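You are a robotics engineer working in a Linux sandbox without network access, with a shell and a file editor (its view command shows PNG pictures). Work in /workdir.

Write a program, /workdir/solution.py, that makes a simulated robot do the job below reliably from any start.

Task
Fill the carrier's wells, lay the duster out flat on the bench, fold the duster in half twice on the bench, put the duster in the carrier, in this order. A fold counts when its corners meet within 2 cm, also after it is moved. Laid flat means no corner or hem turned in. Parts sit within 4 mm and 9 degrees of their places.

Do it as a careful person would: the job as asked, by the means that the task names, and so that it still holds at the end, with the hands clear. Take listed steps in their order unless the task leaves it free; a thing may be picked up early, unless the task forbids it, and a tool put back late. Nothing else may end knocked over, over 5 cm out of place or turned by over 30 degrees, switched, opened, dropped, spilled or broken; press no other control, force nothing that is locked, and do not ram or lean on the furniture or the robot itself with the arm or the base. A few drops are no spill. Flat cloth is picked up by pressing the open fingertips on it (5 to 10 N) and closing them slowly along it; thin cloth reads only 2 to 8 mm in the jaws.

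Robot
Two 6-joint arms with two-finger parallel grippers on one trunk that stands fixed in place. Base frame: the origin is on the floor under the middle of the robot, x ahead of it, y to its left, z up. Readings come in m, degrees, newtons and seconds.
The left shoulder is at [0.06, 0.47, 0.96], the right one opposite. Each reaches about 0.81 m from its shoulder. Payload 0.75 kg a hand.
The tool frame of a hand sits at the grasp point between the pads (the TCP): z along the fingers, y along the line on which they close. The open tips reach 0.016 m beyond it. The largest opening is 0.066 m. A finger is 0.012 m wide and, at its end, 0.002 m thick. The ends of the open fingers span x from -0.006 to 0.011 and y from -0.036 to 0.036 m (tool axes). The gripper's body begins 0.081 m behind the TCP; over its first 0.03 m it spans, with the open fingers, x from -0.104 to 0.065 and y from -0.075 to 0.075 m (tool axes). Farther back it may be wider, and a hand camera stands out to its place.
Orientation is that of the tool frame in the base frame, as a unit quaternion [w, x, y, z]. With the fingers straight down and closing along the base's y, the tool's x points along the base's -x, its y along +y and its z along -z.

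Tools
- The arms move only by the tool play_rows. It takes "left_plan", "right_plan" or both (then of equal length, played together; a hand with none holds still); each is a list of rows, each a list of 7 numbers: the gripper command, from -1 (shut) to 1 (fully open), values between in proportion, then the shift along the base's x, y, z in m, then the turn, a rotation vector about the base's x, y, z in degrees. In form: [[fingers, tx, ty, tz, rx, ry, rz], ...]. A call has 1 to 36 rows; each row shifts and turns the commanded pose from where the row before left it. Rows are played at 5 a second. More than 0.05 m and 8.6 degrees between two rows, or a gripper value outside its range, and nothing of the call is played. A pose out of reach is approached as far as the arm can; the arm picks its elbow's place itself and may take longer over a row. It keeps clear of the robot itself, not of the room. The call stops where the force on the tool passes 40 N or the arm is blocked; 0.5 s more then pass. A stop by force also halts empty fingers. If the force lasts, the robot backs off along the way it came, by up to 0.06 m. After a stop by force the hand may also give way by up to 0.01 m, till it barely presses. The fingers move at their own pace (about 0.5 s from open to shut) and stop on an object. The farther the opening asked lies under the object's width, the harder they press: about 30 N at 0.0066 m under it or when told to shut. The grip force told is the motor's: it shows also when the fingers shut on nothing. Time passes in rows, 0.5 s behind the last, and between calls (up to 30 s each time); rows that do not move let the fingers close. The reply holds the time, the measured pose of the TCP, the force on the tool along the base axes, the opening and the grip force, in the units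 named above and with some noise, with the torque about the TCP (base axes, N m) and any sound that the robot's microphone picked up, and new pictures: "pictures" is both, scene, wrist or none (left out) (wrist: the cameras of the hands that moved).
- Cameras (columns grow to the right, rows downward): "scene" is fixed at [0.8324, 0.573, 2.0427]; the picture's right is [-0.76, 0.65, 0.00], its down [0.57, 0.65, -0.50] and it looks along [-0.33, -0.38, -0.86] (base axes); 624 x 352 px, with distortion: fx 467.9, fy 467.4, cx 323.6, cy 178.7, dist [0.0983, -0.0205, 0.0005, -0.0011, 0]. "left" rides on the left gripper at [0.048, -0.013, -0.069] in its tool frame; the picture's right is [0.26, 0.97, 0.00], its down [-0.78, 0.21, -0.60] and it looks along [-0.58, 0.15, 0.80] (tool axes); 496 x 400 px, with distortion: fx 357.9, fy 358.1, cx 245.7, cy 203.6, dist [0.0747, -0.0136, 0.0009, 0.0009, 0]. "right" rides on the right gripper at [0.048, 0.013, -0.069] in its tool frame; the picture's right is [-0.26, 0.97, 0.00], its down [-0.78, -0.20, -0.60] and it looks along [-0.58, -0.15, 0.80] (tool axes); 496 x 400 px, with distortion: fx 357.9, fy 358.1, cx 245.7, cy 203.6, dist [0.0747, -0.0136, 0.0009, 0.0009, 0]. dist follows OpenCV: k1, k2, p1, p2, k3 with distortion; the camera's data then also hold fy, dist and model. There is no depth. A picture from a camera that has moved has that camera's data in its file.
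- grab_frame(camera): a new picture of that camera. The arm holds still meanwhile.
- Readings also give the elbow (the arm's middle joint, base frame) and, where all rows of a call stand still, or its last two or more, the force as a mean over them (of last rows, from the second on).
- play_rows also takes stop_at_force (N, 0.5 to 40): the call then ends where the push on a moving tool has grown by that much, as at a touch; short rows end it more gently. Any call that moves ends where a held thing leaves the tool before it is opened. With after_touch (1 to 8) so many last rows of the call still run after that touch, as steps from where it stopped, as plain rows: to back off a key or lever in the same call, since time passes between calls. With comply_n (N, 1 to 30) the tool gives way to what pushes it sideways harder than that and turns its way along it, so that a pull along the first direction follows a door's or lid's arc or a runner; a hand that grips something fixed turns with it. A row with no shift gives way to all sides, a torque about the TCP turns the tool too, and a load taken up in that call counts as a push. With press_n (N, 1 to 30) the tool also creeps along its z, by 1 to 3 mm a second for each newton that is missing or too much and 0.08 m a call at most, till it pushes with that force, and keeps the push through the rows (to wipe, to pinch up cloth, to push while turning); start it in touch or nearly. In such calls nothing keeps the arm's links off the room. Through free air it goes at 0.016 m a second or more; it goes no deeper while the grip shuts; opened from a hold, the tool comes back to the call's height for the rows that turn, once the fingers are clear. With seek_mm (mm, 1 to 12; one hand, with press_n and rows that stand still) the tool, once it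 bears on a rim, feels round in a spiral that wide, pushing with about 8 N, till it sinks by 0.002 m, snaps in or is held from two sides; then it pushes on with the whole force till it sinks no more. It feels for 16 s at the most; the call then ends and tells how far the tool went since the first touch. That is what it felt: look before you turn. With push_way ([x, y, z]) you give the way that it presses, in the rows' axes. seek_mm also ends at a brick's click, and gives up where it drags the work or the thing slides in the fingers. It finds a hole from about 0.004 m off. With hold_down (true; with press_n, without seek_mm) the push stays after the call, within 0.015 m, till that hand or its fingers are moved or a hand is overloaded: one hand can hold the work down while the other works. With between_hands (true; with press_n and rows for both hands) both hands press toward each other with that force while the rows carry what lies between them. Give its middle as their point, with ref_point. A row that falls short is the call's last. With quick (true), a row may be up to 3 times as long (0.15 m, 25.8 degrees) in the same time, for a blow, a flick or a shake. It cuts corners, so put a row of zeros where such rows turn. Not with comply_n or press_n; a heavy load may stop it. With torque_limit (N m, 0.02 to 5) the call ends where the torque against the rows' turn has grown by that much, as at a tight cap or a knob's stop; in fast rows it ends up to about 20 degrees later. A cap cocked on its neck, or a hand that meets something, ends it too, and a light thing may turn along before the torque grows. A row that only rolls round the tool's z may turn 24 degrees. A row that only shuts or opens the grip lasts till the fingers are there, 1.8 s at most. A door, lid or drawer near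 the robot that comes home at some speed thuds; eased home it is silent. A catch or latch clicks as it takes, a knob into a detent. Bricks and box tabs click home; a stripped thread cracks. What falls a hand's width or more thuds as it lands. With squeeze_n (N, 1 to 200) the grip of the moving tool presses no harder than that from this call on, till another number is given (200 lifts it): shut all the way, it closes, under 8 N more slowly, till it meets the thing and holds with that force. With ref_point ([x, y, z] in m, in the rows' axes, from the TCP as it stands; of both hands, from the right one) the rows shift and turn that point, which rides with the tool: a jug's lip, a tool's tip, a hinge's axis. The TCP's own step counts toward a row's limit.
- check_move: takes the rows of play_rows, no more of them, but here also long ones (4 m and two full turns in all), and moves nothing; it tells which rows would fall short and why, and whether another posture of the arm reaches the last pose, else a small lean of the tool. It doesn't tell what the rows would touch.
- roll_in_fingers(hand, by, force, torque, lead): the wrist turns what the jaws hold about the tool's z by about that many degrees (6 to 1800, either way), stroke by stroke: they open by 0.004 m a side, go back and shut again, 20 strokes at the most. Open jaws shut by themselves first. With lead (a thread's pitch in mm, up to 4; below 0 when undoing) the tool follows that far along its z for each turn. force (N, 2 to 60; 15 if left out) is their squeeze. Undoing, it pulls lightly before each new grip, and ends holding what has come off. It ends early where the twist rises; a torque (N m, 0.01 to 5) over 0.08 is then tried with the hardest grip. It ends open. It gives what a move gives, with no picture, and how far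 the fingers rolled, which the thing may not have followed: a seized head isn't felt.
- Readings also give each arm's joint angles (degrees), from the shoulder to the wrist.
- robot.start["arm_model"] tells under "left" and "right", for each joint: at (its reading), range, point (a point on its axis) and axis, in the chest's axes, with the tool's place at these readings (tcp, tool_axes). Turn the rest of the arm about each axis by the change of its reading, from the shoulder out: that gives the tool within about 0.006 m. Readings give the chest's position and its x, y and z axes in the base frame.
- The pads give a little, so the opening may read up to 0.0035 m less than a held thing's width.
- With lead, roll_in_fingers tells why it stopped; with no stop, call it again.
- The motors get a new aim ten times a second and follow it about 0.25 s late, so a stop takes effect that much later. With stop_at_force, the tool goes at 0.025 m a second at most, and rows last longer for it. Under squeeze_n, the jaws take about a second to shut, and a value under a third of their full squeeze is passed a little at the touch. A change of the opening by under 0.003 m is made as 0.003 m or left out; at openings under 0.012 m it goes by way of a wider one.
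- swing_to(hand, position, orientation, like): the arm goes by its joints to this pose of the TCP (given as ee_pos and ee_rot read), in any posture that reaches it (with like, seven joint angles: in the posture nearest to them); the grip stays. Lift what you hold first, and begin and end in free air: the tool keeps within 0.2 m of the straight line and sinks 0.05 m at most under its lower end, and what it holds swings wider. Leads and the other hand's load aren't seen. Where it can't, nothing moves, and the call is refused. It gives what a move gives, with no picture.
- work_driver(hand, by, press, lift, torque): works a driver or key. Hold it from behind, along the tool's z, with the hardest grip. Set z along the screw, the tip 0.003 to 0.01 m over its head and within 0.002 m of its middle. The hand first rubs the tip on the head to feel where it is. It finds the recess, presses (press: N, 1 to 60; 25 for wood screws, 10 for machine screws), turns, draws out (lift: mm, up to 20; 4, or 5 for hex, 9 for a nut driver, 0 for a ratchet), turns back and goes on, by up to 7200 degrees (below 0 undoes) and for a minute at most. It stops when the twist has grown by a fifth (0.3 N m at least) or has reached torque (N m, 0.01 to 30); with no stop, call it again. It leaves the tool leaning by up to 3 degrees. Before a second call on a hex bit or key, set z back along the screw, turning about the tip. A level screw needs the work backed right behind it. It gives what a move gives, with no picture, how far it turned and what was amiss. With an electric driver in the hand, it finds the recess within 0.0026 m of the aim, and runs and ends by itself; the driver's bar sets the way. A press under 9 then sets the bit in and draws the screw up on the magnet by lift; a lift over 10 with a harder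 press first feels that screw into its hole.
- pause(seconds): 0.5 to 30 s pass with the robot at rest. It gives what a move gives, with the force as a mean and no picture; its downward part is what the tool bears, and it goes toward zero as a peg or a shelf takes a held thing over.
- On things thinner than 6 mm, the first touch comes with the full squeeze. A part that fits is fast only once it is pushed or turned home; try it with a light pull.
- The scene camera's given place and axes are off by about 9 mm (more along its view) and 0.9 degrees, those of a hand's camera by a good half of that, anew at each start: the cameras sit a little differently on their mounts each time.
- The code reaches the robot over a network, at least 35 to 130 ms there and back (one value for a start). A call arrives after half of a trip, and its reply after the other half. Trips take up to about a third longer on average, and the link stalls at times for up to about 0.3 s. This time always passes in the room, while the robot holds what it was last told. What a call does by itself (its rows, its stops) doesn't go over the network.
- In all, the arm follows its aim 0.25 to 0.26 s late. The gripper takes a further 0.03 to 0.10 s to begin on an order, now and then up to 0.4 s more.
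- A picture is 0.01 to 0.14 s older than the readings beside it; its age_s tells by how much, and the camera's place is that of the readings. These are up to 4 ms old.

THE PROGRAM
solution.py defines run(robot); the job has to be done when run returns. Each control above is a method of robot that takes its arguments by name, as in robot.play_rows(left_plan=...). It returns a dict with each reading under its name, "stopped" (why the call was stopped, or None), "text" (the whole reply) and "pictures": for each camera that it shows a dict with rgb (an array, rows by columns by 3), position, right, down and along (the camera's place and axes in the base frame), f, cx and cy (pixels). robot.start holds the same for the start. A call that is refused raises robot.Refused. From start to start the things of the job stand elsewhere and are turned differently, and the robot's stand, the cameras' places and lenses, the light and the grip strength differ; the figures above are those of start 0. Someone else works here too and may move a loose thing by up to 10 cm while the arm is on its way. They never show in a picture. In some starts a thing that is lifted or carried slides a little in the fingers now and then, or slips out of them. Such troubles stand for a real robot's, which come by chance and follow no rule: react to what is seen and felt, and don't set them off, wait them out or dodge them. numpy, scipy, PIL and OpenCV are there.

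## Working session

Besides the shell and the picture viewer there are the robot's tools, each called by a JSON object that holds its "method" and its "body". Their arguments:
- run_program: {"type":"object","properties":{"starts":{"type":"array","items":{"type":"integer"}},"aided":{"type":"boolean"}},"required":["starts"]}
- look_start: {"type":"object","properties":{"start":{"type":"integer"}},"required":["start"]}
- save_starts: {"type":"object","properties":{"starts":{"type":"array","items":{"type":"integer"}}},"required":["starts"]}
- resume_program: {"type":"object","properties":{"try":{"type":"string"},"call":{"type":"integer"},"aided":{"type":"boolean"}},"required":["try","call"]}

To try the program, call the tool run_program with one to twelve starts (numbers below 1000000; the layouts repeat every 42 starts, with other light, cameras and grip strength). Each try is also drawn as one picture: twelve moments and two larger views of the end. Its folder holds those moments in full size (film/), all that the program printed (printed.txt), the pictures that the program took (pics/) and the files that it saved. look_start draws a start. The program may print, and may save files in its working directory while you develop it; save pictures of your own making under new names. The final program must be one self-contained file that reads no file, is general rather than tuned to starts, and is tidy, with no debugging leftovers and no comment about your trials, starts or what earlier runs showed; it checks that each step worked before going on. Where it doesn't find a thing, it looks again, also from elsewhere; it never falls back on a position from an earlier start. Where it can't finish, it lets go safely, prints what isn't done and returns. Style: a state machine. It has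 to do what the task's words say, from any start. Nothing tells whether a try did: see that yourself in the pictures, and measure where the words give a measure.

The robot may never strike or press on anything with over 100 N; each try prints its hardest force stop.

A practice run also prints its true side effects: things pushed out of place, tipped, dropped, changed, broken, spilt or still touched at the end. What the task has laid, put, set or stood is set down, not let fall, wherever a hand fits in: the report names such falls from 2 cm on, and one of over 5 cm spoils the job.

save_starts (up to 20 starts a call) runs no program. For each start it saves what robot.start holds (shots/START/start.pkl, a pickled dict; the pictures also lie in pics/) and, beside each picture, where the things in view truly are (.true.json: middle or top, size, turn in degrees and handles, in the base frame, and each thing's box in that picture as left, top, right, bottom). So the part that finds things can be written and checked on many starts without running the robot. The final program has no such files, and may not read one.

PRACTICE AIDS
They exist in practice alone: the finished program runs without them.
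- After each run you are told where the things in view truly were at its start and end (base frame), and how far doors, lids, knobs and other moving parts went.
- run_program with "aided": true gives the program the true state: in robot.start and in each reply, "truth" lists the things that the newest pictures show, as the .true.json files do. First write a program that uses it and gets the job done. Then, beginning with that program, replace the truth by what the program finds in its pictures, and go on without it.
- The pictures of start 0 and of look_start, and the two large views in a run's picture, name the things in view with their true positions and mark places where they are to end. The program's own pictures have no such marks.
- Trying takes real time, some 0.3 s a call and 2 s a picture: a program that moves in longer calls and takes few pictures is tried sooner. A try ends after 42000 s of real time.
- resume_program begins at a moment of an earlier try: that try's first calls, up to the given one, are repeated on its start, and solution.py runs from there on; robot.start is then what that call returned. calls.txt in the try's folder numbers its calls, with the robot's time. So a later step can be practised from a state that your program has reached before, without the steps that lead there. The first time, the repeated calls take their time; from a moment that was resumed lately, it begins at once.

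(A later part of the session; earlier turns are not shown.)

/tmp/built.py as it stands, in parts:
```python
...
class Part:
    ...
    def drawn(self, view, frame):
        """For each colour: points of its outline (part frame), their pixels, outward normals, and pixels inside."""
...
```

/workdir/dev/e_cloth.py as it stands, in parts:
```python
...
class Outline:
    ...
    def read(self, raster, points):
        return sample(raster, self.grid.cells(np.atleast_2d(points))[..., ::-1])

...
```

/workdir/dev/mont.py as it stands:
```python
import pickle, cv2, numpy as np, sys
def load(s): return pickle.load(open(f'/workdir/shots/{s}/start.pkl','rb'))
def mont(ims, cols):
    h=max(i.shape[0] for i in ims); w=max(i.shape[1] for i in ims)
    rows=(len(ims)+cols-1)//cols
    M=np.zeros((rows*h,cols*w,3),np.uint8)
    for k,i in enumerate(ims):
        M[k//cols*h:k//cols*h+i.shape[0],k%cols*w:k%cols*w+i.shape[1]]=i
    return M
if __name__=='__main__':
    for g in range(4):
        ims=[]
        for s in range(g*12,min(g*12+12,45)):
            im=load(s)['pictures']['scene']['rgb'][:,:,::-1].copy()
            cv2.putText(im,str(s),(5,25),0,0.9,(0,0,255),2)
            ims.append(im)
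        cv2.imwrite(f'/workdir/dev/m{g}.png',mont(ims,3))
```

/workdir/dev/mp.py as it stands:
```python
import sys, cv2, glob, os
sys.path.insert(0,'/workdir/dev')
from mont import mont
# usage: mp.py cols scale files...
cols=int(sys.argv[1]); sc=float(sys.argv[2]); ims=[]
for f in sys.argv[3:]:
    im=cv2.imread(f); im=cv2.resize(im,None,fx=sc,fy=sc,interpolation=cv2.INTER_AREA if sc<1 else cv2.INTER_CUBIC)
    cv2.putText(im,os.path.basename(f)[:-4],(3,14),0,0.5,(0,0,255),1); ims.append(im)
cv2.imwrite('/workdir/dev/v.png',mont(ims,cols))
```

```bash
cd /workdir/dev; cat t89.py; cat t90.py; python3 t97.py 237; cat > x_nop.py <<'E'
import sys; sys.path.insert(0,'/workdir/dev')
from devjob import *
@guarded
def run(robot):
    print(robot.start['time'])
E
cp x_nop.py ../solution.py
```

```text
# all survey pictures of some tries, a row or two each
import sys,glob,cv2,numpy as np,os
rows=[]; N=int(sys.argv[1]); S=1600//N
for r in sys.argv[2:]:
    r,*cut=r.split(':'); ims=[]
    for f in sorted(glob.glob('/workdir/runs/%s/top_*.png'%r.replace('_','_start')))[slice(*map(int,cut)) if cut else slice(None)]:
        im=cv2.resize(cv2.imread(f),(S,S),interpolation=cv2.INTER_AREA); cv2.putText(im,r[4:]+':'+os.path.basename(f)[5:-4],(2,12),0,0.4,(0,0,255),1); ims.append(im)
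    ims+=[ims[0]*0]*(-len(ims)%N); rows+=[np.hstack(ims[i:i+N]) for i in range(0,len(ims),N)]
cv2.imwrite('v.png',np.vstack(rows))
# built runs: raw pictures round every fold 2 (watch view, survey, corner close-ups)
import sys,glob,json,os,cv2,numpy as np
rows=[]
for d in sorted(glob.glob('/workdir/runs/%s_start*'%sys.argv[1])):
    P=[(int(os.path.basename(f).split('_')[0]),f,json.load(open(f[:-4]+'.json'))) for f in sorted(glob.glob(d+'/pics/*_[lr]*t.png'))]; P=sorted([p for p in P if p[0]>200],key=lambda p:p[0])
    for i in range(1,len(P)-1):
        a,b=P[i-2],P[i]
        if 'right' in a[1] and 'right' in b[1] and np.linalg.norm(np.subtract(a[2]['position'],b[2]['position']))<0.03 and a[2]['position'][2]>1.07 and b[0]-a[0]>5:
            row=[]; rest=P[i+1:i+6]; close=[k for k,p in enumerate(rest) if p[2]['position'][2]<1.03]
            for p in [b,rest[0]]+[rest[k] for k in close[:2]]:
                im=cv2.imread(p[1]); B,G,R=np.float32(im).transpose(2,0,1); m=((G-B)/(G+20)>0.4)&(G>0.66*R); high=p[2]['position'][2]>1.05
                c=np.argwhere(m).mean(0)[::-1] if high and m.any() else (246,140); s=170 if high else 150
                im=cv2.resize(cv2.getRectSubPix(im,(s,s),tuple(map(float,c)))[::-1,::-1],(200,200),interpolation=cv2.INTER_CUBIC); cv2.putText(im,'%s:%d'%(d[-3:],p[0]),(2,12),0,0.4,(0,0,255),1); row.append(im)
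            rows.append(np.hstack(row+[row[0]*0]*(4-len(row))))
rows=rows[:26]; rows+=[rows[0]*0]*(len(rows)%2); cv2.imwrite('v.png',np.vstack([np.hstack(rows[i:i+2]) for i in range(0,len(rows),2)]))
237_start171 [1.3, 1.7, 0.0, 2.1, 1.7, 1.5, 0.0, 0.9, 1.9, 1.3, 1.7] ['8.0>54']
237_start172 [0.0, 1.7, 0.6, 1.7, 2.0, 2.8, 2.2, 2.0, 1.4] ['8.1>27']
237_start173 [1.5, 1.8, 2.0, 1.5, 2.0, 2.2, 0.0, 3.2, 3.0, 2.5] []
237_start174 [1.4, 1.2, 2.3, 2.3, 1.4, 1.7, 1.7] ['4.3>10', '6.4>-1']
237_start175 [1.6, 0.9, 1.6, 1.8, 0.0, 2.3, 1.8, 1.6, 1.8, 1.6] ['3.2>26']
237_start176 [1.9, 2.6, 1.9, 1.9, 2.6, 2.2, 2.2, 1.6, 1.9] []
237_start177 [1.4, 1.2, 7.6, 5.8, 1.4, 1.8, 0.0, 2.4, 2.2] ['4.2>17', '4.0>14']
237_start178 [1.8, 1.2, 0.0, 0.0, 2.0, 2.2, 1.4, 2.0, 1.8, 1.6] ['8.6>9']
237_start179 [1.0, 1.5, 1.5, 1.8, 2.0, 2.2, 2.0, 1.8, 2.0] ['8.0>12']
237_start180 [1.8, 0.9, 1.2, 2.7, 2.3, 1.1, 1.2] ['5.0>26', '7.5>-1']
237_start181 [1.8, 1.0, 1.8, 2.2, 2.2, 1.9, 1.8, 1.9] ['3.2>19', '3.5>-1']
237_start182 [1.3, 0.0, 1.6, 1.6, 1.9, 2.2, 1.6, 1.0, 1.6] ['10.2>337', '2.9>55']
```

{"method": "run_program", "body": {"starts": [171], "aided": true}}

```text
start 171: the program ran to its end; ended at 0 s after 0 calls; force stops 0; side effects: none; picture: runs/238_start171/film.png
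truly, at the start (base frame, m): screen spray middle [0.518, -0.439, 0.796], turned -95.0 degrees; contact cleaner middle [0.529, -0.309, 0.791], turned -95.0 degrees; dusting brush middle [0.539, -0.185, 0.784], turned -95.0 degrees; heat paste middle [0.512, -0.504, 0.767], turned -95.0 degrees; solder dispenser middle [0.523, -0.374, 0.775], turned -95.0 degrees; fuse pack middle [0.534, -0.245, 0.77], turned -95.0 degrees; duster middle [0.478, 0.112, 0.761], its own corners [[0.453, 0.121, 0.741], [0.393, 0.057, 0.761], [0.601, 0.076, 0.741], [0.523, 0.215, 0.742]], 24% lying open; bench top [0.535, -0.265, 0.74], turned -95.0 degrees; carrier top [0.347, -0.264, 0.744], turned -95.0 degrees; long steel tray middle [0.526, -0.344, 0.746], turned -95.0 degrees; house-call carrier middle [0.342, -0.329, 0.757], turned -95.0 degrees
truly, at the end (base frame, m): screen spray middle [0.518, -0.439, 0.796], turned -95.0 degrees; contact cleaner middle [0.529, -0.309, 0.791], turned -95.0 degrees; dusting brush middle [0.539, -0.185, 0.784], turned -95.0 degrees; heat paste middle [0.512, -0.504, 0.767], turned -95.0 degrees; solder dispenser middle [0.523, -0.374, 0.775], turned -95.0 degrees; fuse pack middle [0.534, -0.245, 0.77], turned -95.0 degrees; duster middle [0.478, 0.112, 0.761], its own corners [[0.453, 0.121, 0.741], [0.393, 0.057, 0.761], [0.601, 0.076, 0.741], [0.523, 0.215, 0.742]], 24% lying open; bench top [0.535, -0.265, 0.74], turned -95.0 degrees; carrier top [0.347, -0.264, 0.744], turned -95.0 degrees; long steel tray middle [0.526, -0.344, 0.746], turned -95.0 degrees; house-call carrier middle [0.342, -0.329, 0.757], turned -95.0 degrees
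```

```bash
cd /workdir/dev; cp old/built_c21a.py ../solution.py; sed -n 760,905p e_cloth.py
```

```text
    def edge_point(self, arm, corner, along, inward, distance):
        """From close by: the point of the folded duster's edge that lies this far along it from a corner."""
        outline = close_look(self.rig, arm, corner + 0.04 * along + 0.015 * inward)
        point = corner + (distance + np.nan_to_num(outline.offset(corner + 0.03 * inward, along))) * along
        offset = outline.offset(point, inward)
        print('   EDGE %.4f %.4f' % ((point - corner) @ along - distance, offset))  # DEV
        if np.isnan(offset):
            raise Setback("the duster's edge is no longer where it was seen")
        return point + offset * inward

    def carry_edge(self, origin, along, legs, speed=0.1):
        """Take the strip's end along it. A leg is (distance, height, lean along the strip)."""
        arm, hold = self.left, self.holds[self.left]
        level = hand(bearing(-along) - hold.outward, -np.degrees(np.arcsin(hold.tool[2, 0])))
        self.carry({arm: [aloft(arm, origin + distance * along + height * UP, tilted(level, along, lean))
                          for distance, height, lean in legs]}, speed)

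    def take_edge(self, point, along, failures):
        """Pinch both layers at the strip's end, lift them and see that neither has stayed behind."""
        arm = self.left
        style = TWO_PLY._replace(opening=TWO_PLY.opening + 0.002 * (failures % 3), tilt=TWO_PLY.tilt - 0.4 * (failures % 3))
        tool = over_hem(arm, point, along, self.solids, style)
        if not self.pinch(arm, tool, along, style, DOUBLED):
            raise Setback("the fingers got no good hold of the duster")
        self.holds[arm] = edge_hold(tool, along)
        self.carry_edge(point, along, [(0.052, 0.052, 0)])
        view = self.rig.look(arm)
        pixels = view.pixels([point + inset * along + offset * np.cross(UP, along)
                              for inset in (0.01, 0.014, 0.018) for offset in np.arange(-0.06, 0.06, 0.003)])
        cloth = sample(yellowness(view), pixels[view.sees(pixels)]) > 0
        print('   BEHIND', cloth.sum(), len(cloth))  # DEV
        if cloth.sum() > 0.7 * len(cloth) + 2:
            raise Setback("a layer of the duster stayed behind")

    def strip_at_hand(self, corners):
        """Whether the left hand can stand upright on the right end of the once folded duster."""
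        along = unit(corners[3] - corners[0])
        tools = (over_hem(self.left, corners[0] + 0.07 * np.cross(along, UP) + off * along, along, self.solids, TWO_PLY, 0)
                 for off in (-0.005, 0.005))
        return all(tool is not None and abs(tool[2, 0]) < 0.2 for tool in tools) and corners[:, 0].min() > 0.25

    def shift_strip(self, corners):
        """Slide the once folded duster to where it is folded again."""
        frame, along = lane(self.carrier, 0.29, 0.03), unit(corners[3] - corners[0])
        middles = np.linspace(corners.mean(0), apply(frame, (SIDE / 4, SIDE / 2 + 0.025, 0)), 3)
        bearings = np.linspace(bearing(along), bearing(frame[:3, 1]), 3)
        lead = np.clip(2 * (middles[-1] - middles[0]) @ along, -0.05, 0.05)
        self.slide(self.left, [aloft(self.left, middle + lead * way(to), hand(to - 90)) for middle, to in zip(middles, bearings)], OPENING)

    def watch_corner(self, corner, first, second):
        """How far off its place the right hand's camera sees a corner, where sides of these directions meet."""
        outline = Outline(corner, 0.12, 0.001).add(self.rig.look(self.right))
        draw(self.rig, outline, 'watch', [corner])  # DEV
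        return outline.offset(corner + 0.035 * second, first, 0.012) * first + outline.offset(corner + 0.05 * first, second) * second

    def fold_strip(self, corners, failures):
        """With the left hand, bring the strip's right end onto its left end. Returns the corners that this covers.

        The hand leans back so that the loose corners fall forward. The right hand watches how far the pinch drags the lower half."""
        arm, along = self.left, unit(corners[3] - corners[0])
        ahead = np.cross(along, UP)
        right = self.edge_point(arm, corners[0], ahead, along, END_HOLD)
        left = self.edge_point(arm, corners[3], ahead, -along, END_HOLD - 0.005)
        lookout = self.right.aiming(hand(bearing(along), 30), corners[3], 0.62, (0.0, -0.2))
        self.rig.move({self.right: lookout}, speed=0.25, grips={self.right: 1})
        before = self.watch_corner(corners[3], -along, ahead)
        self.take_edge(right, along, failures)
        self.carry_edge(right, along, [(0.065, 0.08, -15), (0.105, 0.103, -40)])
        dragged = np.nan_to_num(self.watch_corner(corners[3], -along, ahead) - before)
        print('   DRAGGED', (dragged[:2] * 1e3).round(), self.right.tip)  # DEV
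        left = left + dragged
        goal = left + (0.004 * ahead - 0.003 * along) * (arm.width > 2 * DOUBLED)
        self.carry_edge(goal, along, [(-0.16, 0.105, -70), (-0.117, 0.092, -70), (-0.078, 0.07, -60)])
        self.carry_edge(goal, along, [(-0.048, 0.045, -50), (-0.034, 0.028, -43), (-0.028, 0.018, -40)], speed=0.05)
        self.stroke({arm: along})
        self.holds.clear()
        return [left - (END_HOLD - 0.007) * ahead - 0.001 * along, corners[2] + dragged]

    # -------- putting the folded duster away

    def shift_packet(self, arm, corners, goal):
        """Slide the folded duster, square to the carrier, till the middle of its crease lies at a goal."""
        inward, behind = np.cross(UP, unit(corners[1] - corners[0])), self.carrier[:3, 1]
        points = np.linspace(corners[:2].mean(0) + 0.035 * inward, goal + 0.035 * behind, 5)
        yaws = np.linspace(bearing(inward), bearing(behind), 5) - 180 * (arm is self.left)
        self.slide(arm, [easiest(arm, [holding(hand(yaw, lean), point) for lean in range(0, 46, 3)],
                                 lambda tool: has_room(tool, OPENING, self.solids)) for point, yaw in zip(points, yaws)], OPENING)

    def loading_place(self):
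        """Where the right hand can get under the crease beside the carrier, as near its middle line as may be."""
        behind = self.carrier[:3, 1]
        for nearer in np.arange(0, 0.05, 0.01):
            place = apply(self.carrier, (-nearer, 0.3, 0))
            place = place + behind * max(0.0, -0.03 - place[1])
            if self.right.stretch(scooping(place, behind, 40, OPENING)) < 0.89:
                break
        return place

    def crease_at_hand(self, corners):
        middle, inward = corners[:2].mean(0), np.cross(UP, unit(corners[1] - corners[0]))
        return abs(apply(inverse(self.carrier), middle)[0]) < 0.06 and inward @ self.carrier[:3, 1] > 0.98 and all(
            sawing(self.right, middle + off * inward, inward, self.solids) for off in (-0.006, 0.008))

    def take_crease(self, point, inward):
        """Work a finger of the right hand under the crease, and grip all layers by their faces."""
        rig, arm, tools = self.rig, self.right, sawing(self.right, point, inward, self.solids) or [None]
        self.press_on(arm, tools[0], OPENING, 3)
        tools = [shifted(tool, UP * (arm.tool[2, 3] - tools[0][2, 3] + self.skim)) for tool in tools]
        rig.play({arm: tools[1:]})
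        note(rig, 'PINCH under', arm, tools[-1])  # DEV
        if gap(arm.tool, tools[-1])[3:] @ inward > 0.011:
            rig.move({arm: shifted(tools[0], UP * 0.005)}, speed=0.06)
            self.skim = min(self.skim + 0.003, 0.004)
            raise Setback("the finger did not get under the duster")
        widths, eased = np.r_[np.linspace(OPENING, 0, 9)[1:], 0], np.minimum(np.arange(9) / 4, 1)
        rig.play({arm: [shifted(tools[-1], share * (0.005 * UP - 0.004 * inward) - tools[-1][:3, 1] * (OPENING - max(width, 0.004)) / 2)
                        for width, share in zip(widths, eased)]}, {arm: order(widths)})
        note(rig, 'PINCH', arm)  # DEV
        if arm.width < 3 * HELD:
            self.skim = max(self.skim - 0.005, -0.0035)
            raise Setback("the fingers got no hold of the duster")

    def stow_packet(self, corners):
        """With the right hand, draw the folded duster by its crease low over the wall, and lay it in the compartment."""
        arm, along, behind = self.right, unit(corners[1] - corners[0]), self.carrier[:3, 1]
        inward, goal = np.cross(UP, along), apply(self.carrier, COMPARTMENT)

        def poses(width, legs):
            return [scooping(goal + distance * behind + UP * height, behind, tilt, width) for distance, height, tilt in legs]
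        park(self.rig, self.left)
        point = self.edge_point(arm, corners[0], along, inward, SIDE / 4)
        self.take_crease(point, inward)
        self.carry({arm: [shifted(arm.tool, UP * 0.045 - 0.025 * inward)]}, speed=0.07)
        self.carry({arm: poses(0.004, [(0.17, 0.055, 42), (0.11, 0.05, 40), (0.07, 0.03, 36), (0.03, 0.018, 25), (SCOOP - 0.078, 0.012, 5)])}, speed=0.07)
        self.rig.set_grip(arm, 0.03)
        self.rig.move({arm: poses(0.03, [(-0.085, 0.018, -5), (-0.095, 0.04, -12), (-0.09, 0.12, -15)])}, speed=0.08)
        stack(self.rig, 'stowed')  # DEV


class Opener:
    """Chooses, from each new outline, the next move that brings a crumpled or badly folded duster nearer to flat."""

    def __init__(self, hands):
        self.hands = hands
        self.begin()
```

View /workdir/dev/v.png

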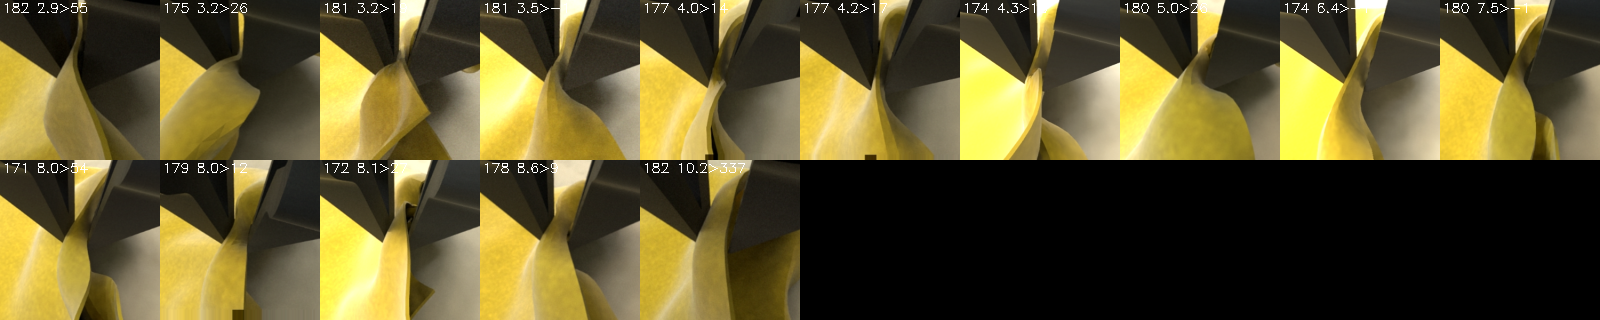

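```bash
cd /workdir/dev; cat > t98.py <<'E'
# pictures round each fold 2: last strip survey, watch views, packet surveys
import sys,glob,re,os,cv2,numpy as np
rows=[]; S=200
for d in sorted(glob.glob('/workdir/runs/%s_start*'%sys.argv[1])):
    L=open(d+'/log.txt').read().split('\n'); F=sorted(glob.glob(d+'/top_*.png')); num=lambda f:int(os.path.basename(f).split('_')[1])
    for i,l in enumerate(L):
        if 'DRAGGED' in l:
            n=int(l.split()[0]); j=next((k for k in range(i,len(L)) if 'STATE' in L[k]),None)
            if j is None: continue
            m=int(L[j].split()[0]); prev=[f for f in F if num(f)<n and f.endswith('_1.png')][-1:]
            fs=prev+[f for f in F if n<num(f)<=m and 'spread' not in f][:2]+[f for f in F if n<num(f)<=m and 'spread' in f][:1]
            print(d[-3:],l[:40],*[x[:110] for x in L[i:j] if 'TRUE open' in x or 'SHAPE' in x][-2:],sep='\n   ')
            row=[]
            for f in fs:
                im=cv2.resize(cv2.imread(f),(S,S),interpolation=cv2.INTER_AREA); cv2.putText(im,d[-3:]+':'+os.path.basename(f)[5:-4],(2,12),0,0.4,(0,0,255),1); row.append(im)
            rows.append(np.hstack(row+[row[0]*0]*(4-len(row))))
rows+=[rows[0]*0]*(len(rows)%2); cv2.imwrite('v.png',np.vstack([np.hstack(rows[i:i+2]) for i in range(0,len(rows),2)]))
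E
python3 t98.py 237
```

```text
171
   295    DRAGGED [-0. -5.] [ 0.2471 -0.059
   303    SHAPE area 0.0280 sides [171. 181. 171. 150.] corners [ -6.  -5. -16.   0.] strays [ -4. -12.  -9.  -2.
   303    TRUE open 0.26 top 0.774 pairs(01 12 23 30 02 13) [ 8. 54. 47.  9. 54.  7.] z [2. 8. 3. 7.]
172
   335    DRAGGED [-1. -4.] [ 0.257  -0.024
   343    SHAPE area 0.0285 sides [167. 158. 173. 179.] corners [ -4.  -3.  -3. -14.] strays [-3. -1. -8. -8.] [0
   343    TRUE open 0.26 top 0.773 pairs(01 12 23 30 02 13) [12. 16. 27. 10. 19. 20.] z [ 1. 10.  5.  1.]
174
   191    DRAGGED [ -2. -16.] [ 0.2313 -0.0
   213    SHAPE area 0.0298 sides [172. 172. 175. 175.] corners [ -6.  -1. -14.  -4.] strays [-2. -8. -6. -1.] [2
   217    TRUE open 0.27 top 0.76 pairs(01 12 23 30 02 13) [11.  6.  9.  6. 12.  9.] z [2. 1. 6. 1.]
175
   205    DRAGGED [ -3. -10.] [ 0.2379 -0.0
   223    SHAPE area 0.0294 sides [169. 186. 172. 162.] corners [ -4.  -1. -18.  -5.] strays [ -1. -16. -10.  -3.
   223    TRUE open 0.27 top 0.773 pairs(01 12 23 30 02 13) [29. 27. 16.  8. 17. 22.] z [ 2. 11.  8.  1.]
177
   183    DRAGGED [ 0. -3.] [ 0.2352 -0.082
   205    SHAPE area 0.0295 sides [172. 170. 171. 172.] corners [-4.  1. -6. -7.] strays [-1. -4. -2. -2.] [2. 5.
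   209    TRUE open 0.26 top 0.764 pairs(01 12 23 30 02 13) [15.  9. 11.  3. 11. 12.] z [3. 3. 9. 1.]
177
   322    DRAGGED [  1. -10.] [ 0.2526 -0.0
   340    SHAPE area 0.0297 sides [170. 172. 174. 172.] corners [-3. -0. -8. -7.] strays [-2. -5. -2. -2.] [2. 7.
   344    TRUE open 0.27 top 0.761 pairs(01 12 23 30 02 13) [11. 13. 11.  4.  8.  9.] z [1. 9. 2. 2.]
178
   166    DRAGGED [-2. -7.] [ 0.2524 -0.081
   184    SHAPE area 0.0286 sides [172. 167. 166. 170.] corners [-4. -3. -1. -5.] strays [-2. -1. -2. -2.] [2. 2.
   188    TRUE open 0.27 top 0.757 pairs(01 12 23 30 02 13) [1. 7. 9. 7. 8. 8.] z [2. 3. 9. 1.]
179
   246    DRAGGED [ 1. -2.] [ 0.25   -0.069
   268    SHAPE area 0.0287 sides [169. 166. 167. 175.] corners [-4. -2. -0. -6.] strays [-2. -1. -3. -3.] [2. 2.
   270    TRUE open 0.26 top 0.761 pairs(01 12 23 30 02 13) [ 7. 11.  6.  4.  7. 11.] z [2. 5. 7. 1.]
180
   210    DRAGGED [ -2. -10.] [ 0.2449 -0.0
   218    SHAPE area 0.0290 sides [167. 166. 177. 169.] corners [-4. -4.  2. -9.] strays [-2. -2. -6. -4.] [2. 5.
   218    TRUE open 0.27 top 0.763 pairs(01 12 23 30 02 13) [13. 13. 19. 19. 14. 26.] z [ 1. 13.  6.  1.]
181
   197    DRAGGED [ -2. -14.] [ 0.2572 -0.0
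   205    SHAPE area 0.0285 sides [171. 147. 175. 187.] corners [ -7.  -1.   1. -11.] strays [-3. -2. -7. -5.] [3
   205    TRUE open 0.26 top 0.776 pairs(01 12 23 30 02 13) [14. 19. 19.  6. 19. 18.] z [ 2.  8. 20.  1.]
182
   292    DRAGGED [-0. -9.] [ 0.2404 -0.093
   310    SHAPE area 0.0301 sides [169. 185. 187. 161.] corners [ -4.  -0. -30.  -4.] strays [ -1. -25. -21.  -3.
   310    TRUE open 0.28 top 0.766 pairs(01 12 23 30 02 13) [42. 67. 22.  4. 25. 45.] z [3. 4. 1. 1.]
```

View /workdir/dev/v.png

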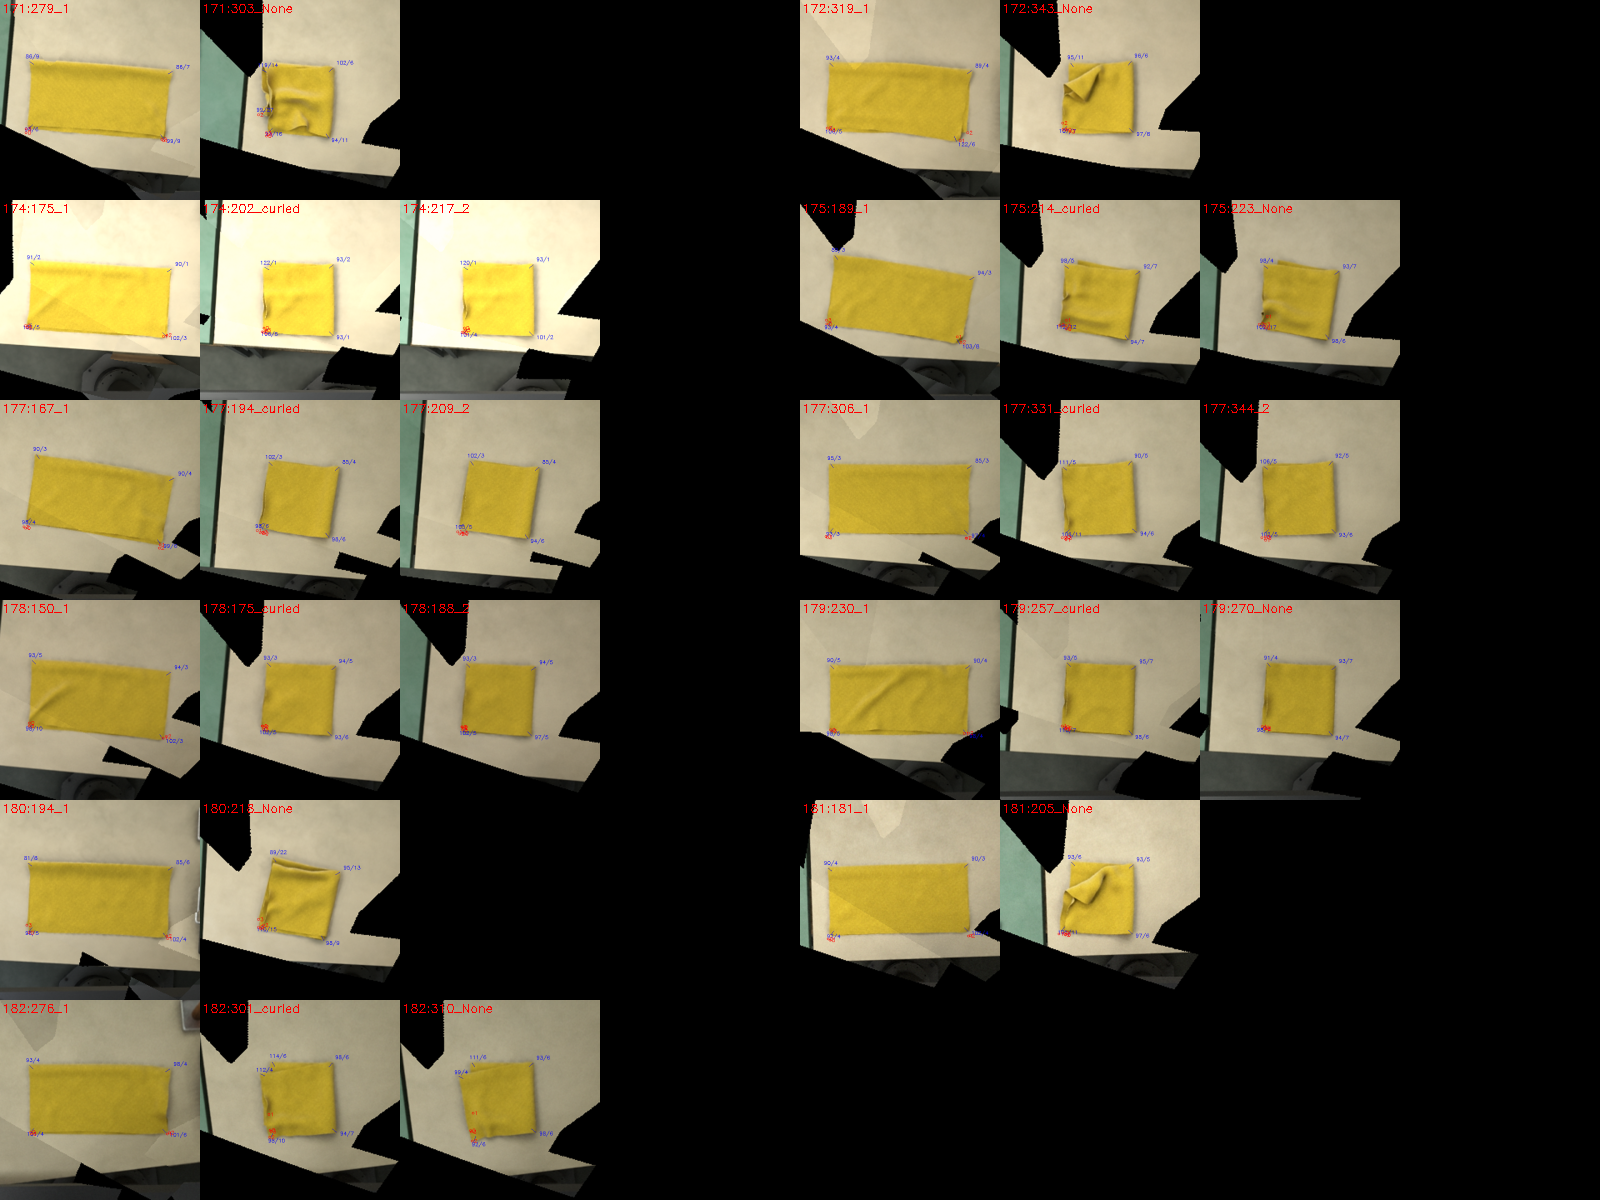

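```bash
cd /workdir/dev; sed -n 905,980p e_cloth.py; for s in 171 172 173 174 175 176 177 178 179 180 181 182; do echo -n "$s: "; grep STATE ../runs/237_start$s/log.txt | awk '{printf "%s:%s@%s ", $4,substr($5,1,6),substr($6,3)}'; echo; done; python3 t89.py 12 237_173 237_176 237_175 237_179
```

```text
    def begin(self, folded=False):
        self.marks = []     # places where a tip is less worth taking
        self.head = None        # where the hanging duster was let go: the tip farthest from there is a true corner
        self.best, self.fruitless = 0.0, 9 if folded else 0
        self.swings = 0     # in a row

    def doubts(self, outline, tips):
        """How unlike a true corner each tip is."""
        points = np.array([tip.point for tip in tips]).reshape(-1, 3)
        doubts = np.array([abs(tip.angle - 88) / (15 if tip.angle > 88 else 22) + min(outline.roughness(tip), 40) / 12 for tip in tips])
        for point, weight in self.marks:
            doubts += weight * (length(points - point) < 0.055)
        if self.head is not None and tips:
            doubts += 10 * (length(outline.rim - self.head).max() - length(points - self.head)) - 1.5
        return doubts

    def choose(self, outline):
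        """The cost of the tips most like the ends of one hem; these; and how to drag one of them into reach first."""
        hands = self.hands
        meeting = apply(hands.carrier, (0.02, 0.26, 0))     # a spot that both hands reach
        detour = 5 if outline.area > 0.7 * SIDE ** 2 else 1     # the cost of a drag, which spoils a duster that lies nearly open

        def taking(arm, tip, other, *more):
            return over_corner(arm, tip, other.point, hands.solids + list(more))[0]

        tips = [tip for tip in outline.tips() if hands.overhang(tip.point) < 0]
        pairs, best = [], (np.inf, None, None, None)
        for (first, one), (second, two) in itertools.permutations(zip(tips, self.doubts(outline, tips)), 2):
            across = second.point - first.point
            pairs.append((one + two + 40 * outline.bulge(first, second) + 0.5 * (1 - unit(across)[1])
                          + max(3 * (SIDE - length(across)), 40 * (length(across) - SIDE - 0.01)), first, second))
        for cost, first, second in sorted(pairs, key=lambda pair: pair[0]):
            if cost > best[0]:
                break
            right = taking(hands.right, first, second)
            if right is not None and second.point[1] - first.point[1] > 0.08 \
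                    and taking(hands.left, second, first, hand_solid(right, 0.035)) is not None:
                return cost, first, second, None
            drags = [(first, meeting)] if length(first.point - meeting) > 0.07 else []
            drags += [(second, first.point + 0.29 * way(70))] * (right is not None)
            for tip, goal in drags:
                total = cost + detour + 50 * max(outline.depth(np.linspace(tip.point, goal, 9)).max() - 0.025, 0)
                tools = hands.dragging(tip, goal, unit(outline.middle - goal)) if total < best[0] else None
                if tools is not None:
                    best = total, first, second, tools
        return best

    def step(self, outline):
        hands = self.hands
        if self.best and outline.area > 1.15 * self.best:
            self.fruitless = 0
        self.best = max(self.best, outline.area)
        cost, first, second, drag = self.choose(outline) if self.fruitless < 5 else (np.inf, None, None, None)
        print('   CHOICE %.1f' % cost, first and (int(first.angle), int(second.angle), drag and drag[0][:2, 3]))  # DEV
        if cost > 4 and self.fruitless < 5 and hands.overhang(outline.rim).max() > 0:
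            self.fruitless += 1
            return hands.draw_in(outline)
        if cost > 11:
            self.begin()
            self.head = hands.fetch(outline)
            return
        self.marks, self.head = self.marks + [(first.point, 1.2), (second.point, 1.2)], None
        self.fruitless += 1
        if drag is not None:
            hands.slide(hands.left, drag, 0)
            self.marks = [(apply(drag[-1], TIP), -1.5)]
            return
        self.fruitless += outline.area < 0.7 * SIDE ** 2
        hands.take_hem(first, second)
        span = hands.hang_up()
        near_hem = np.cross(first.inward + second.inward, second.point - first.point)[2] > 0
        swing = near_hem and self.swings < 2 and (cost < 3.5 or outline.area > 0.7 * SIDE ** 2) and span > hands.whole_hem - 0.02
        self.swings = self.swings + 1 if swing else 0
        (hands.swing_out if swing else hands.lay_away)(span)
        self.marks = [(at_height(arm.tip, BENCH), 1.5) for arm in hands.rig.arms]
171: None:open_d@76 None:open_d@97 0:fold_f@198 0:unfold@321 0:fold_f@370 1:fold_s@480 1:unfold@526 0:unfold@551 0:unfold@624 0:fold_f@686 
172: None:open_d@74 None:open_d@95 0:fold_f@188 0:fold_f@261 0:fold_f@402 1:fold_s@510 1:unfold@554 0:unfold@584 0:unfold@608 0:fold_f@670 
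173: None:open_d@75 None:open_d@96 None:open_d@166 None:open_d@233 None:open_d@305 None:open_d@376 None:open_d@401 None:open_d@472 None:open_d@509 None:open_d@596 None:open_d@665 None:open_d@684 
174: None:open_d@74 None:open_d@94 0:fold_f@162 1:fold_s@268 1:fold_s@292 2:unfold@361 0:unfold@384 0:fold_f@409 0:unfold@526 0:fold_f@588 1:fold_s@690 
175: None:open_d@75 None:open_d@96 0:fold_f@189 1:fold_s@338 1:unfold@399 0:unfold@433 0:unfold@479 None:open_d@541 None:open_d@603 None:open_d@673 
176: None:open_d@74 None:open_d@94 None:open_d@158 0:fold_f@250 0:unfold@317 None:open_d@373 None:open_d@392 None:open_d@449 None:open_d@485 None:open_d@503 None:open_d@567 None:open_d@582 0:fold_f@662 
177: None:open_d@76 None:open_d@95 0:fold_f@165 1:fold_s@297 2:unfold@369 0:unfold@393 0:fold_f@424 1:fold_s@534 2:unfold@602 0:unfold@627 0:unfold@680 
178: None:open_d@76 None:open_d@95 0:fold_f@162 1:fold_s@266 2:unfold@332 0:unfold@391 0:unfold@418 None:open_d@438 None:open_d@510 None:open_d@533 None:open_d@601 None:open_d@664 
179: None:open_d@75 None:open_d@95 None:open_d@199 0:fold_f@276 1:fold_s@381 1:unfold@448 0:unfold@472 0:unfold@501 None:open_d@566 0:fold_f@660 
180: None:open_d@80 None:open_d@98 0:fold_f@181 1:fold_s@300 1:fold_s@324 1:unfold@367 0:unfold@396 0:fold_f@432 0:fold_f@556 1:fold_s@661 
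181: None:open_d@76 None:open_d@98 0:fold_f@166 1:fold_s@290 1:fold_s@312 1:unfold@357 0:unfold@382 0:unfold@406 None:open_d@426 None:open_d@488 0:fold_f@569 1:fold_s@676 
182: None:open_d@80 None:open_d@98 None:open_d@191 0:fold_f@280 1:fold_s@382 1:fold_s@462 1:unfold@521 0:unfold@547 0:unfold@572 None:open_d@634 
```

View /workdir/dev/v.png

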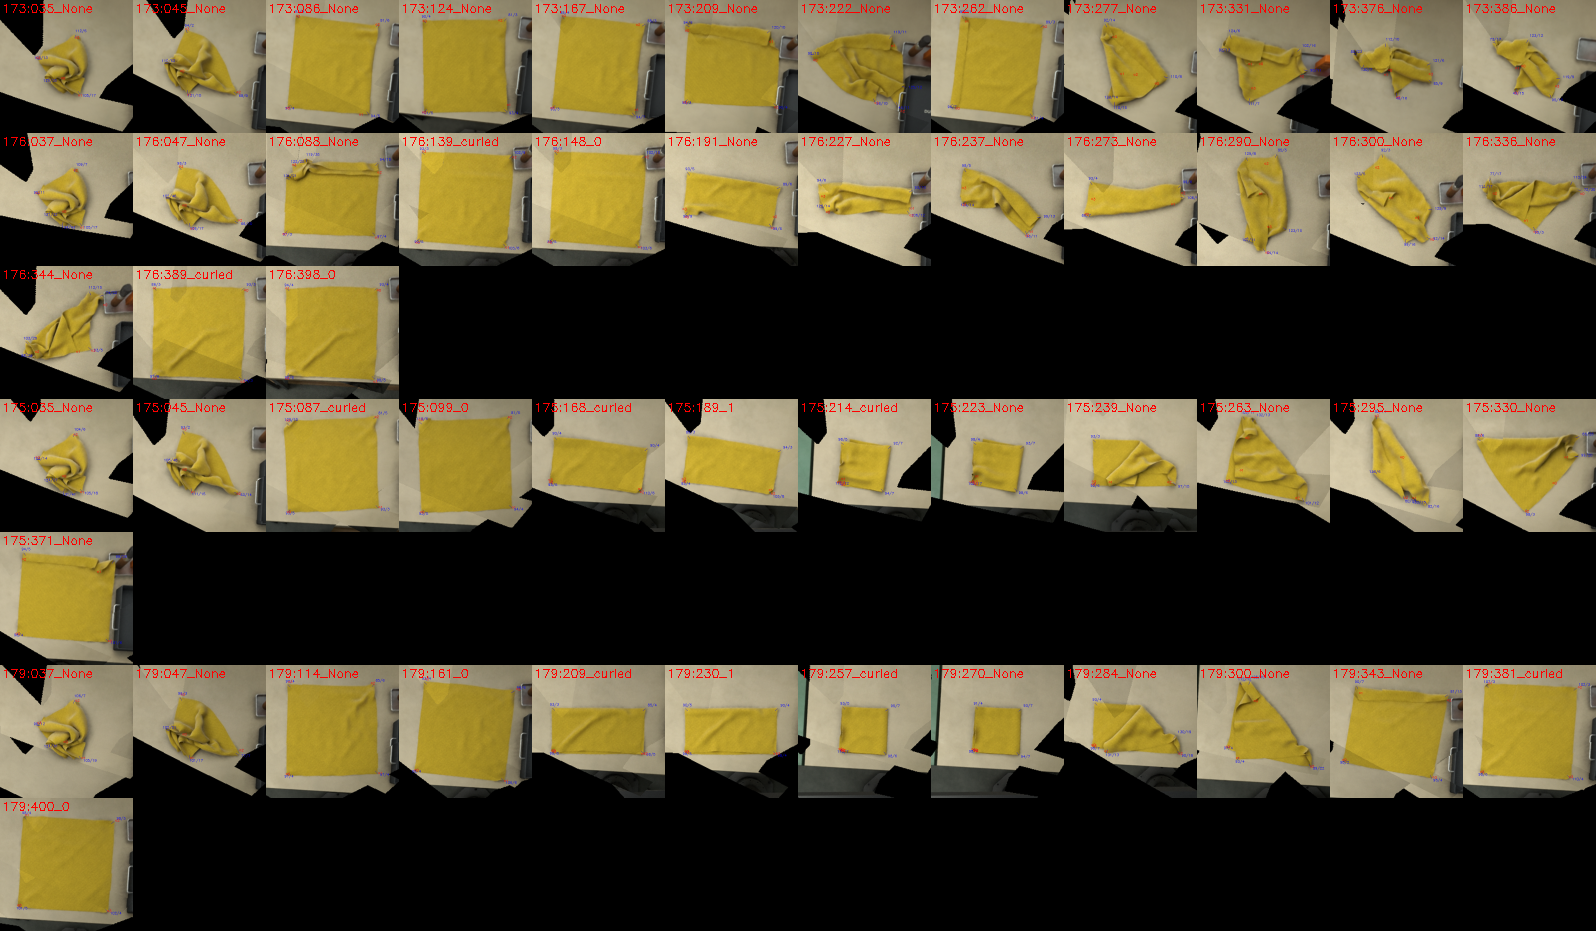

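```bash
cd /workdir/dev; grep -E "SHAPE|TRUE open|SWING|CHOICE" ../runs/237_start173/log.txt | cut -c1-190 | head -28; grep -E "^114 " ../runs/237_start179/log.txt | cut -c1-190; python3 mp.py 4 0.8 ../runs/237_start173/top_0086* ../runs/237_start173/top_0124* ../runs/237_start173/top_0167* ../runs/237_start179/top_0114*
```

```text
 35    SHAPE area 0.0257 sides [190. 201. 165.  98.] corners [ -5. -30.  -9. -11.] strays [-23. -21.  -7.  -7.] [ 9.  7. 13. 21.] at [0.4618 0.1309]
 35    TRUE open 0.24 top 0.809 pairs(01 12 23 30 02 13) [ 90. 210. 160. 117. 156. 206.] z [ 1. 21.  1.  2.]
 35    CHOICE 6.3 (112, 103, array([0.6169, 0.1701]))
 45    SHAPE area 0.0364 sides [ 80. 231. 258. 265.] corners [  5.  -6. -46. -40.] strays [ -5. -39. -33. -29.] [16.  9. 11. 20.] at [0.3957 0.0324]
 45    TRUE open 0.34 top 0.8 pairs(01 12 23 30 02 13) [ 91. 180. 294. 153. 218. 238.] z [ 1. 20.  1.  2.]
 45    CHOICE 3.0 (68, 94, None)
 86    SHAPE area 0.0983 sides [325. 295. 336. 296.] corners [-3.  8. -1. -4.] strays [-4. -2. -2. -3.] [8. 3. 3. 3.] at [0.2862 0.0252]
 86    SHAPE area 0.0983 sides [325. 295. 336. 296.] corners [-3.  8. -1. -4.] strays [-4. -2. -2. -3.] [8. 3. 3. 3.] at [0.2862 0.0252]
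 86    TRUE open 0.89 top 0.761 pairs(01 12 23 30 02 13) [266. 330. 289. 334. 443. 422.] z [1. 1. 1. 9.]
 86    CHOICE 1.9 (94, 95, None)
108    SWING span 0.279 reach 0.310
124    SHAPE area 0.1006 sides [333. 296. 337. 302.] corners [-2.  5. -4. -5.] strays [-4. -4. -2. -2.] [7. 2. 3. 2.] at [ 0.2754 -0.014 ]
124    SHAPE area 0.1006 sides [333. 296. 337. 302.] corners [-2.  5. -4. -5.] strays [-4. -4. -2. -2.] [7. 2. 3. 2.] at [ 0.2754 -0.014 ]
124    TRUE open 0.9 top 0.754 pairs(01 12 23 30 02 13) [307. 307. 273. 330. 431. 429.] z [4. 1. 4. 9.]
124    CHOICE 3.8 (93, 101, None)
146    SWING span 0.279 reach 0.310
167    SHAPE area 0.1005 sides [332. 295. 338. 302.] corners [-3.  5. -5. -3.] strays [-4. -4. -2. -3.] [8. 3. 3. 2.] at [ 0.2741 -0.0102]
167    SHAPE area 0.1005 sides [332. 295. 338. 302.] corners [-3.  5. -5. -3.] strays [-4. -4. -2. -3.] [8. 3. 3. 2.] at [ 0.2741 -0.0102]
167    TRUE open 0.89 top 0.764 pairs(01 12 23 30 02 13) [304. 307. 270. 336. 431. 430.] z [1. 9. 3. 9.]
167    CHOICE 5.7 (94, 93, None)
209    SHAPE area 0.0940 sides [279. 328. 292. 339.] corners [ -8. -31.  -2.  -5.] strays [-28. -15.  -3.  -4.] [ 5.  5. 12.  3.] at [ 0.3593 -0.0463]
209    SHAPE area 0.0940 sides [279. 328. 292. 339.] corners [ -8. -31.  -2.  -5.] strays [-28. -15.  -3.  -4.] [ 5.  5. 12.  3.] at [ 0.3593 -0.0463]
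209    TRUE open 0.83 top 0.77 pairs(01 12 23 30 02 13) [307. 238. 329. 259. 424. 381.] z [ 3. 16. 15.  2.]
209    CHOICE 8.6 (98, 90, array([0.3929, 0.272 ]))
222    SHAPE area 0.0606 sides [308. 310. 149. 326.] corners [-54. -35. -32. -18.] strays [-42. -27. -24. -40.] [ 5.  7. 23. 11.] at [ 0.3453 -0.0717]
222    SHAPE area 0.0606 sides [308. 310. 149. 326.] corners [-54. -35. -32. -18.] strays [-42. -27. -24. -40.] [ 5.  7. 23. 11.] at [ 0.3453 -0.0717]
222    TRUE open 0.54 top 0.775 pairs(01 12 23 30 02 13) [286. 238. 100. 269. 365. 215.] z [ 5. 18. 16.  1.]
222    CHOICE 3.3 (98, 98, None)
114    SHAPE area 0.1065 sides [317. 319. 335. 334.] corners [-5. -7. -1. -7.] strays [-6. -2. -2. -4.] [ 4. 10.  4.  4.] at [ 0.305  -0.0311]
114    SHAPE area 0.1065 sides [317. 319. 335. 334.] corners [-5. -7. -1. -7.] strays [-6. -2. -2. -4.] [ 4. 10.  4.  4.] at [ 0.305  -0.0311]
114    TRUE open 0.96 top 0.755 pairs(01 12 23 30 02 13) [334. 326. 298. 333. 449. 463.] z [1. 1. 1. 4.]
114 STATE folds None open_duster t=199
114    CHOICE 2.3 (97, 97, None)
```

View /workdir/dev/v.png

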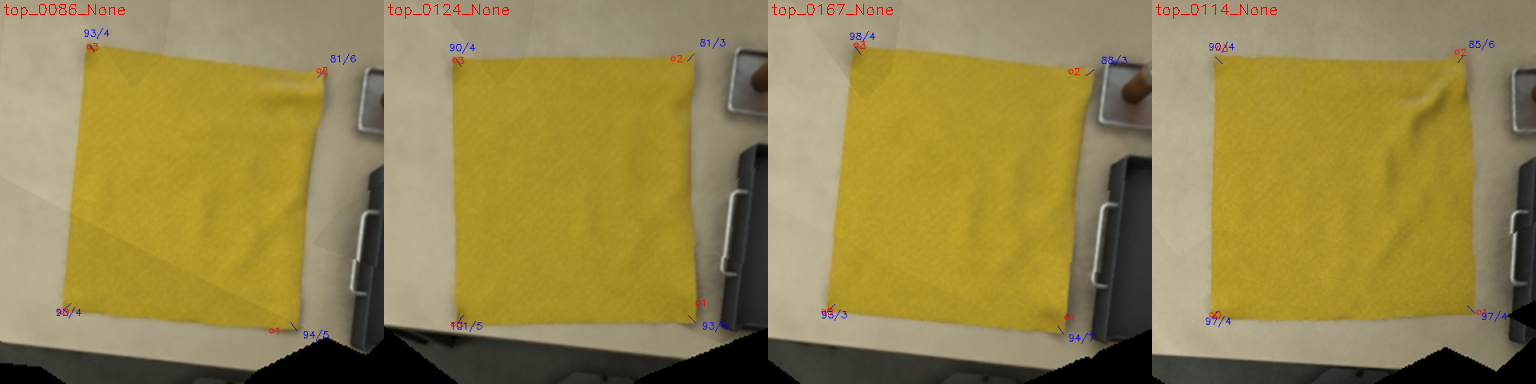

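```bash
cd /workdir/dev; cat > t99.py <<'E'
import sys,glob,re,numpy as np
def pts(l): return np.array([[float(x) for x in g.split()] for g in re.findall(r'\[(.*?)\]',l)])
A=[];B=[]
for d in sorted(glob.glob('/workdir/runs/237_start*')):
    order=None; seen={}
    for l in open(d+'/log.txt'):
        if 'HEMS drawn' in l:
            p=pts(l); hi=np.argsort(p[:,2]); lo,top=hi[:2],hi[2:]
            order=[lo[p[lo,1].argmax()],top[p[top,1].argmax()],top[p[top,1].argmin()],lo[p[lo,1].argmin()]]; drawn=p[order]
        if 'HEMS before' in l: before=pts(l)
        if 'HEMS after' in l and order:
            p=pts(l)[order]; b=before[order]; D=np.linalg.norm(p[:,None]-p,axis=2)
            if D.max()<80: print(d[-3:],'PACKET before',*(b[1:]-b[0]).astype(int),'after',*(p[1:]-p[0]).astype(int)); B.append(p[1:]-p[0])
            elif D[0,1]<60 and D[2,3]<60:
                print(d[-3:],'strip L',(b[1]-b[0]).astype(int),(p[1]-p[0]).astype(int),'R',(b[2]-b[3]).astype(int),(p[2]-p[3]).astype(int),'lower moved',(b[0]-drawn[0])[:2],(b[3]-drawn[3])[:2]); A.append([p[1]-p[0],p[2]-p[3],b[1]-b[0],b[2]-b[3]])
print(np.median(A,0),np.std(A,0).round(),np.median(B,0),sep='\n')
E
python3 t99.py; grep -E "PINCH l|STATE|SPREAD" ../runs/229_start170/log.txt | tail -12 | cut -c1-120
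```

```text
171 strip L [-8 -7  8] [-7 -6  4] R [29  1 -2] [26 -6 -2] lower moved [18. -8.] [-42. -12.]
171 strip L [ 8 -2  6] [9 0 5] R [ 3  6 13] [3 4 8] lower moved [-11.   4.] [-6. -4.]
172 strip L [5 4 1] [4 8 0] R [-13  20  -2] [-19  18  -2] lower moved [-26.  11.] [11.  6.]
174 strip L [4 3 7] [5 4 2] R [-2  8 -2] [-3  7  0] lower moved [-4. -5.] [-12. -12.]
174 PACKET before [5 5 1] [-4  9  0] [-5  6  3] after [5 3 1] [-5  8  0] [-6  5  5]
174 strip L [2 0 6] [1 0 6] R [-5  7  4] [-7  7  3] lower moved [-4. -1.] [-2. -5.]
175 strip L [-9 -2  7] [-9 -1  4] R [11  6  2] [13  9  1] lower moved [0. 6.] [-2.  0.]
175 PACKET before [-8 -1  0] [13 -1 15] [ 1 15 16] after [-8  0  1] [19 -5 10] [ 0 14  7]
177 strip L [-2 -4  6] [-3 -4  4] R [14  3 18] [ 8 -2  7] lower moved [25. -2.] [-47.  -1.]
177 PACKET before [-3 -2  2] [ 4 13  5] [-1  6 11] after [-2 -2  2] [ 2 12  2] [-3  7  8]
177 strip L [ 0 -5  4] [-2 -3  2] R [ 7 -2  1] [ 0 -2  2] lower moved [-18. -11.] [ -4. -15.]
177 PACKET before [-2 -3  1] [-1  8  1] [-6 -1 10] after [-3 -3  1] [-2  8  1] [-8 -1  8]
178 strip L [ 3 -5 12] [7 0 3] R [-3  8  4] [-4  8  2] lower moved [-1. -1.] [-13.  -2.]
178 PACKET before [8 2 1] [8 3 3] [ 5 -1  6] after [7 1 1] [7 2 2] [ 4 -1  8]
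179 strip L [4 3 5] [3 3 2] R [-1  9 -3] [-1 10 -2] lower moved [-3.  0.] [-1. -4.]
179 PACKET before [4 3 1] [7 8 6] [ 2 -3  9] after [3 3 1] [6 8 4] [ 1 -2  6]
180 strip L [-17  -5   2] [-17  -5   0] R [3 7 1] [-5 -1 -2] lower moved [-12. -20.] [ -6. -29.]
180 strip L [10 -5  8] [ 9 -3  6] R [6 6 9] [2 5 7] lower moved [-7.  3.] [-7. -6.]
181 strip L [4 5 4] [3 5 2] R [ 8 13  2] [-2  4  1] lower moved [-3.  1.] [-4. -4.]
181 strip L [-4 -5  4] [-5 -3  4] R [-5  5  4] [-5  3  1] lower moved [-14.   1.] [ 2. -2.]
182 strip L [7 1 3] [4 2 1] R [-4  5  2] [-4  7 -1] lower moved [-9.  4.] [-2. -3.]
182 strip L [4 1 1] [4 2 1] R [-6  5  8] [-3  5  0] lower moved [-11. -33.] [  0. -48.]
182 PACKET before [3 2 2] [41  5  3] [-14   3   3] after [3 2 2] [45 -4  3] [-22  -2   0]
[[ 3.   0.   2.5]
 [-2.5  5.   1. ]
 [ 3.5 -2.   5.5]
 [ 1.   6.   2. ]]
[[ 7.  4.  2.]
 [ 9.  6.  3.]
 [ 7.  4.  3.]
 [10.  5.  6.]]
[[ 3.  1.  1.]
 [ 6.  8.  2.]
 [-3. -1.  7.]]grep: ../runs/229_start170/log.txt: No such file or directory
```

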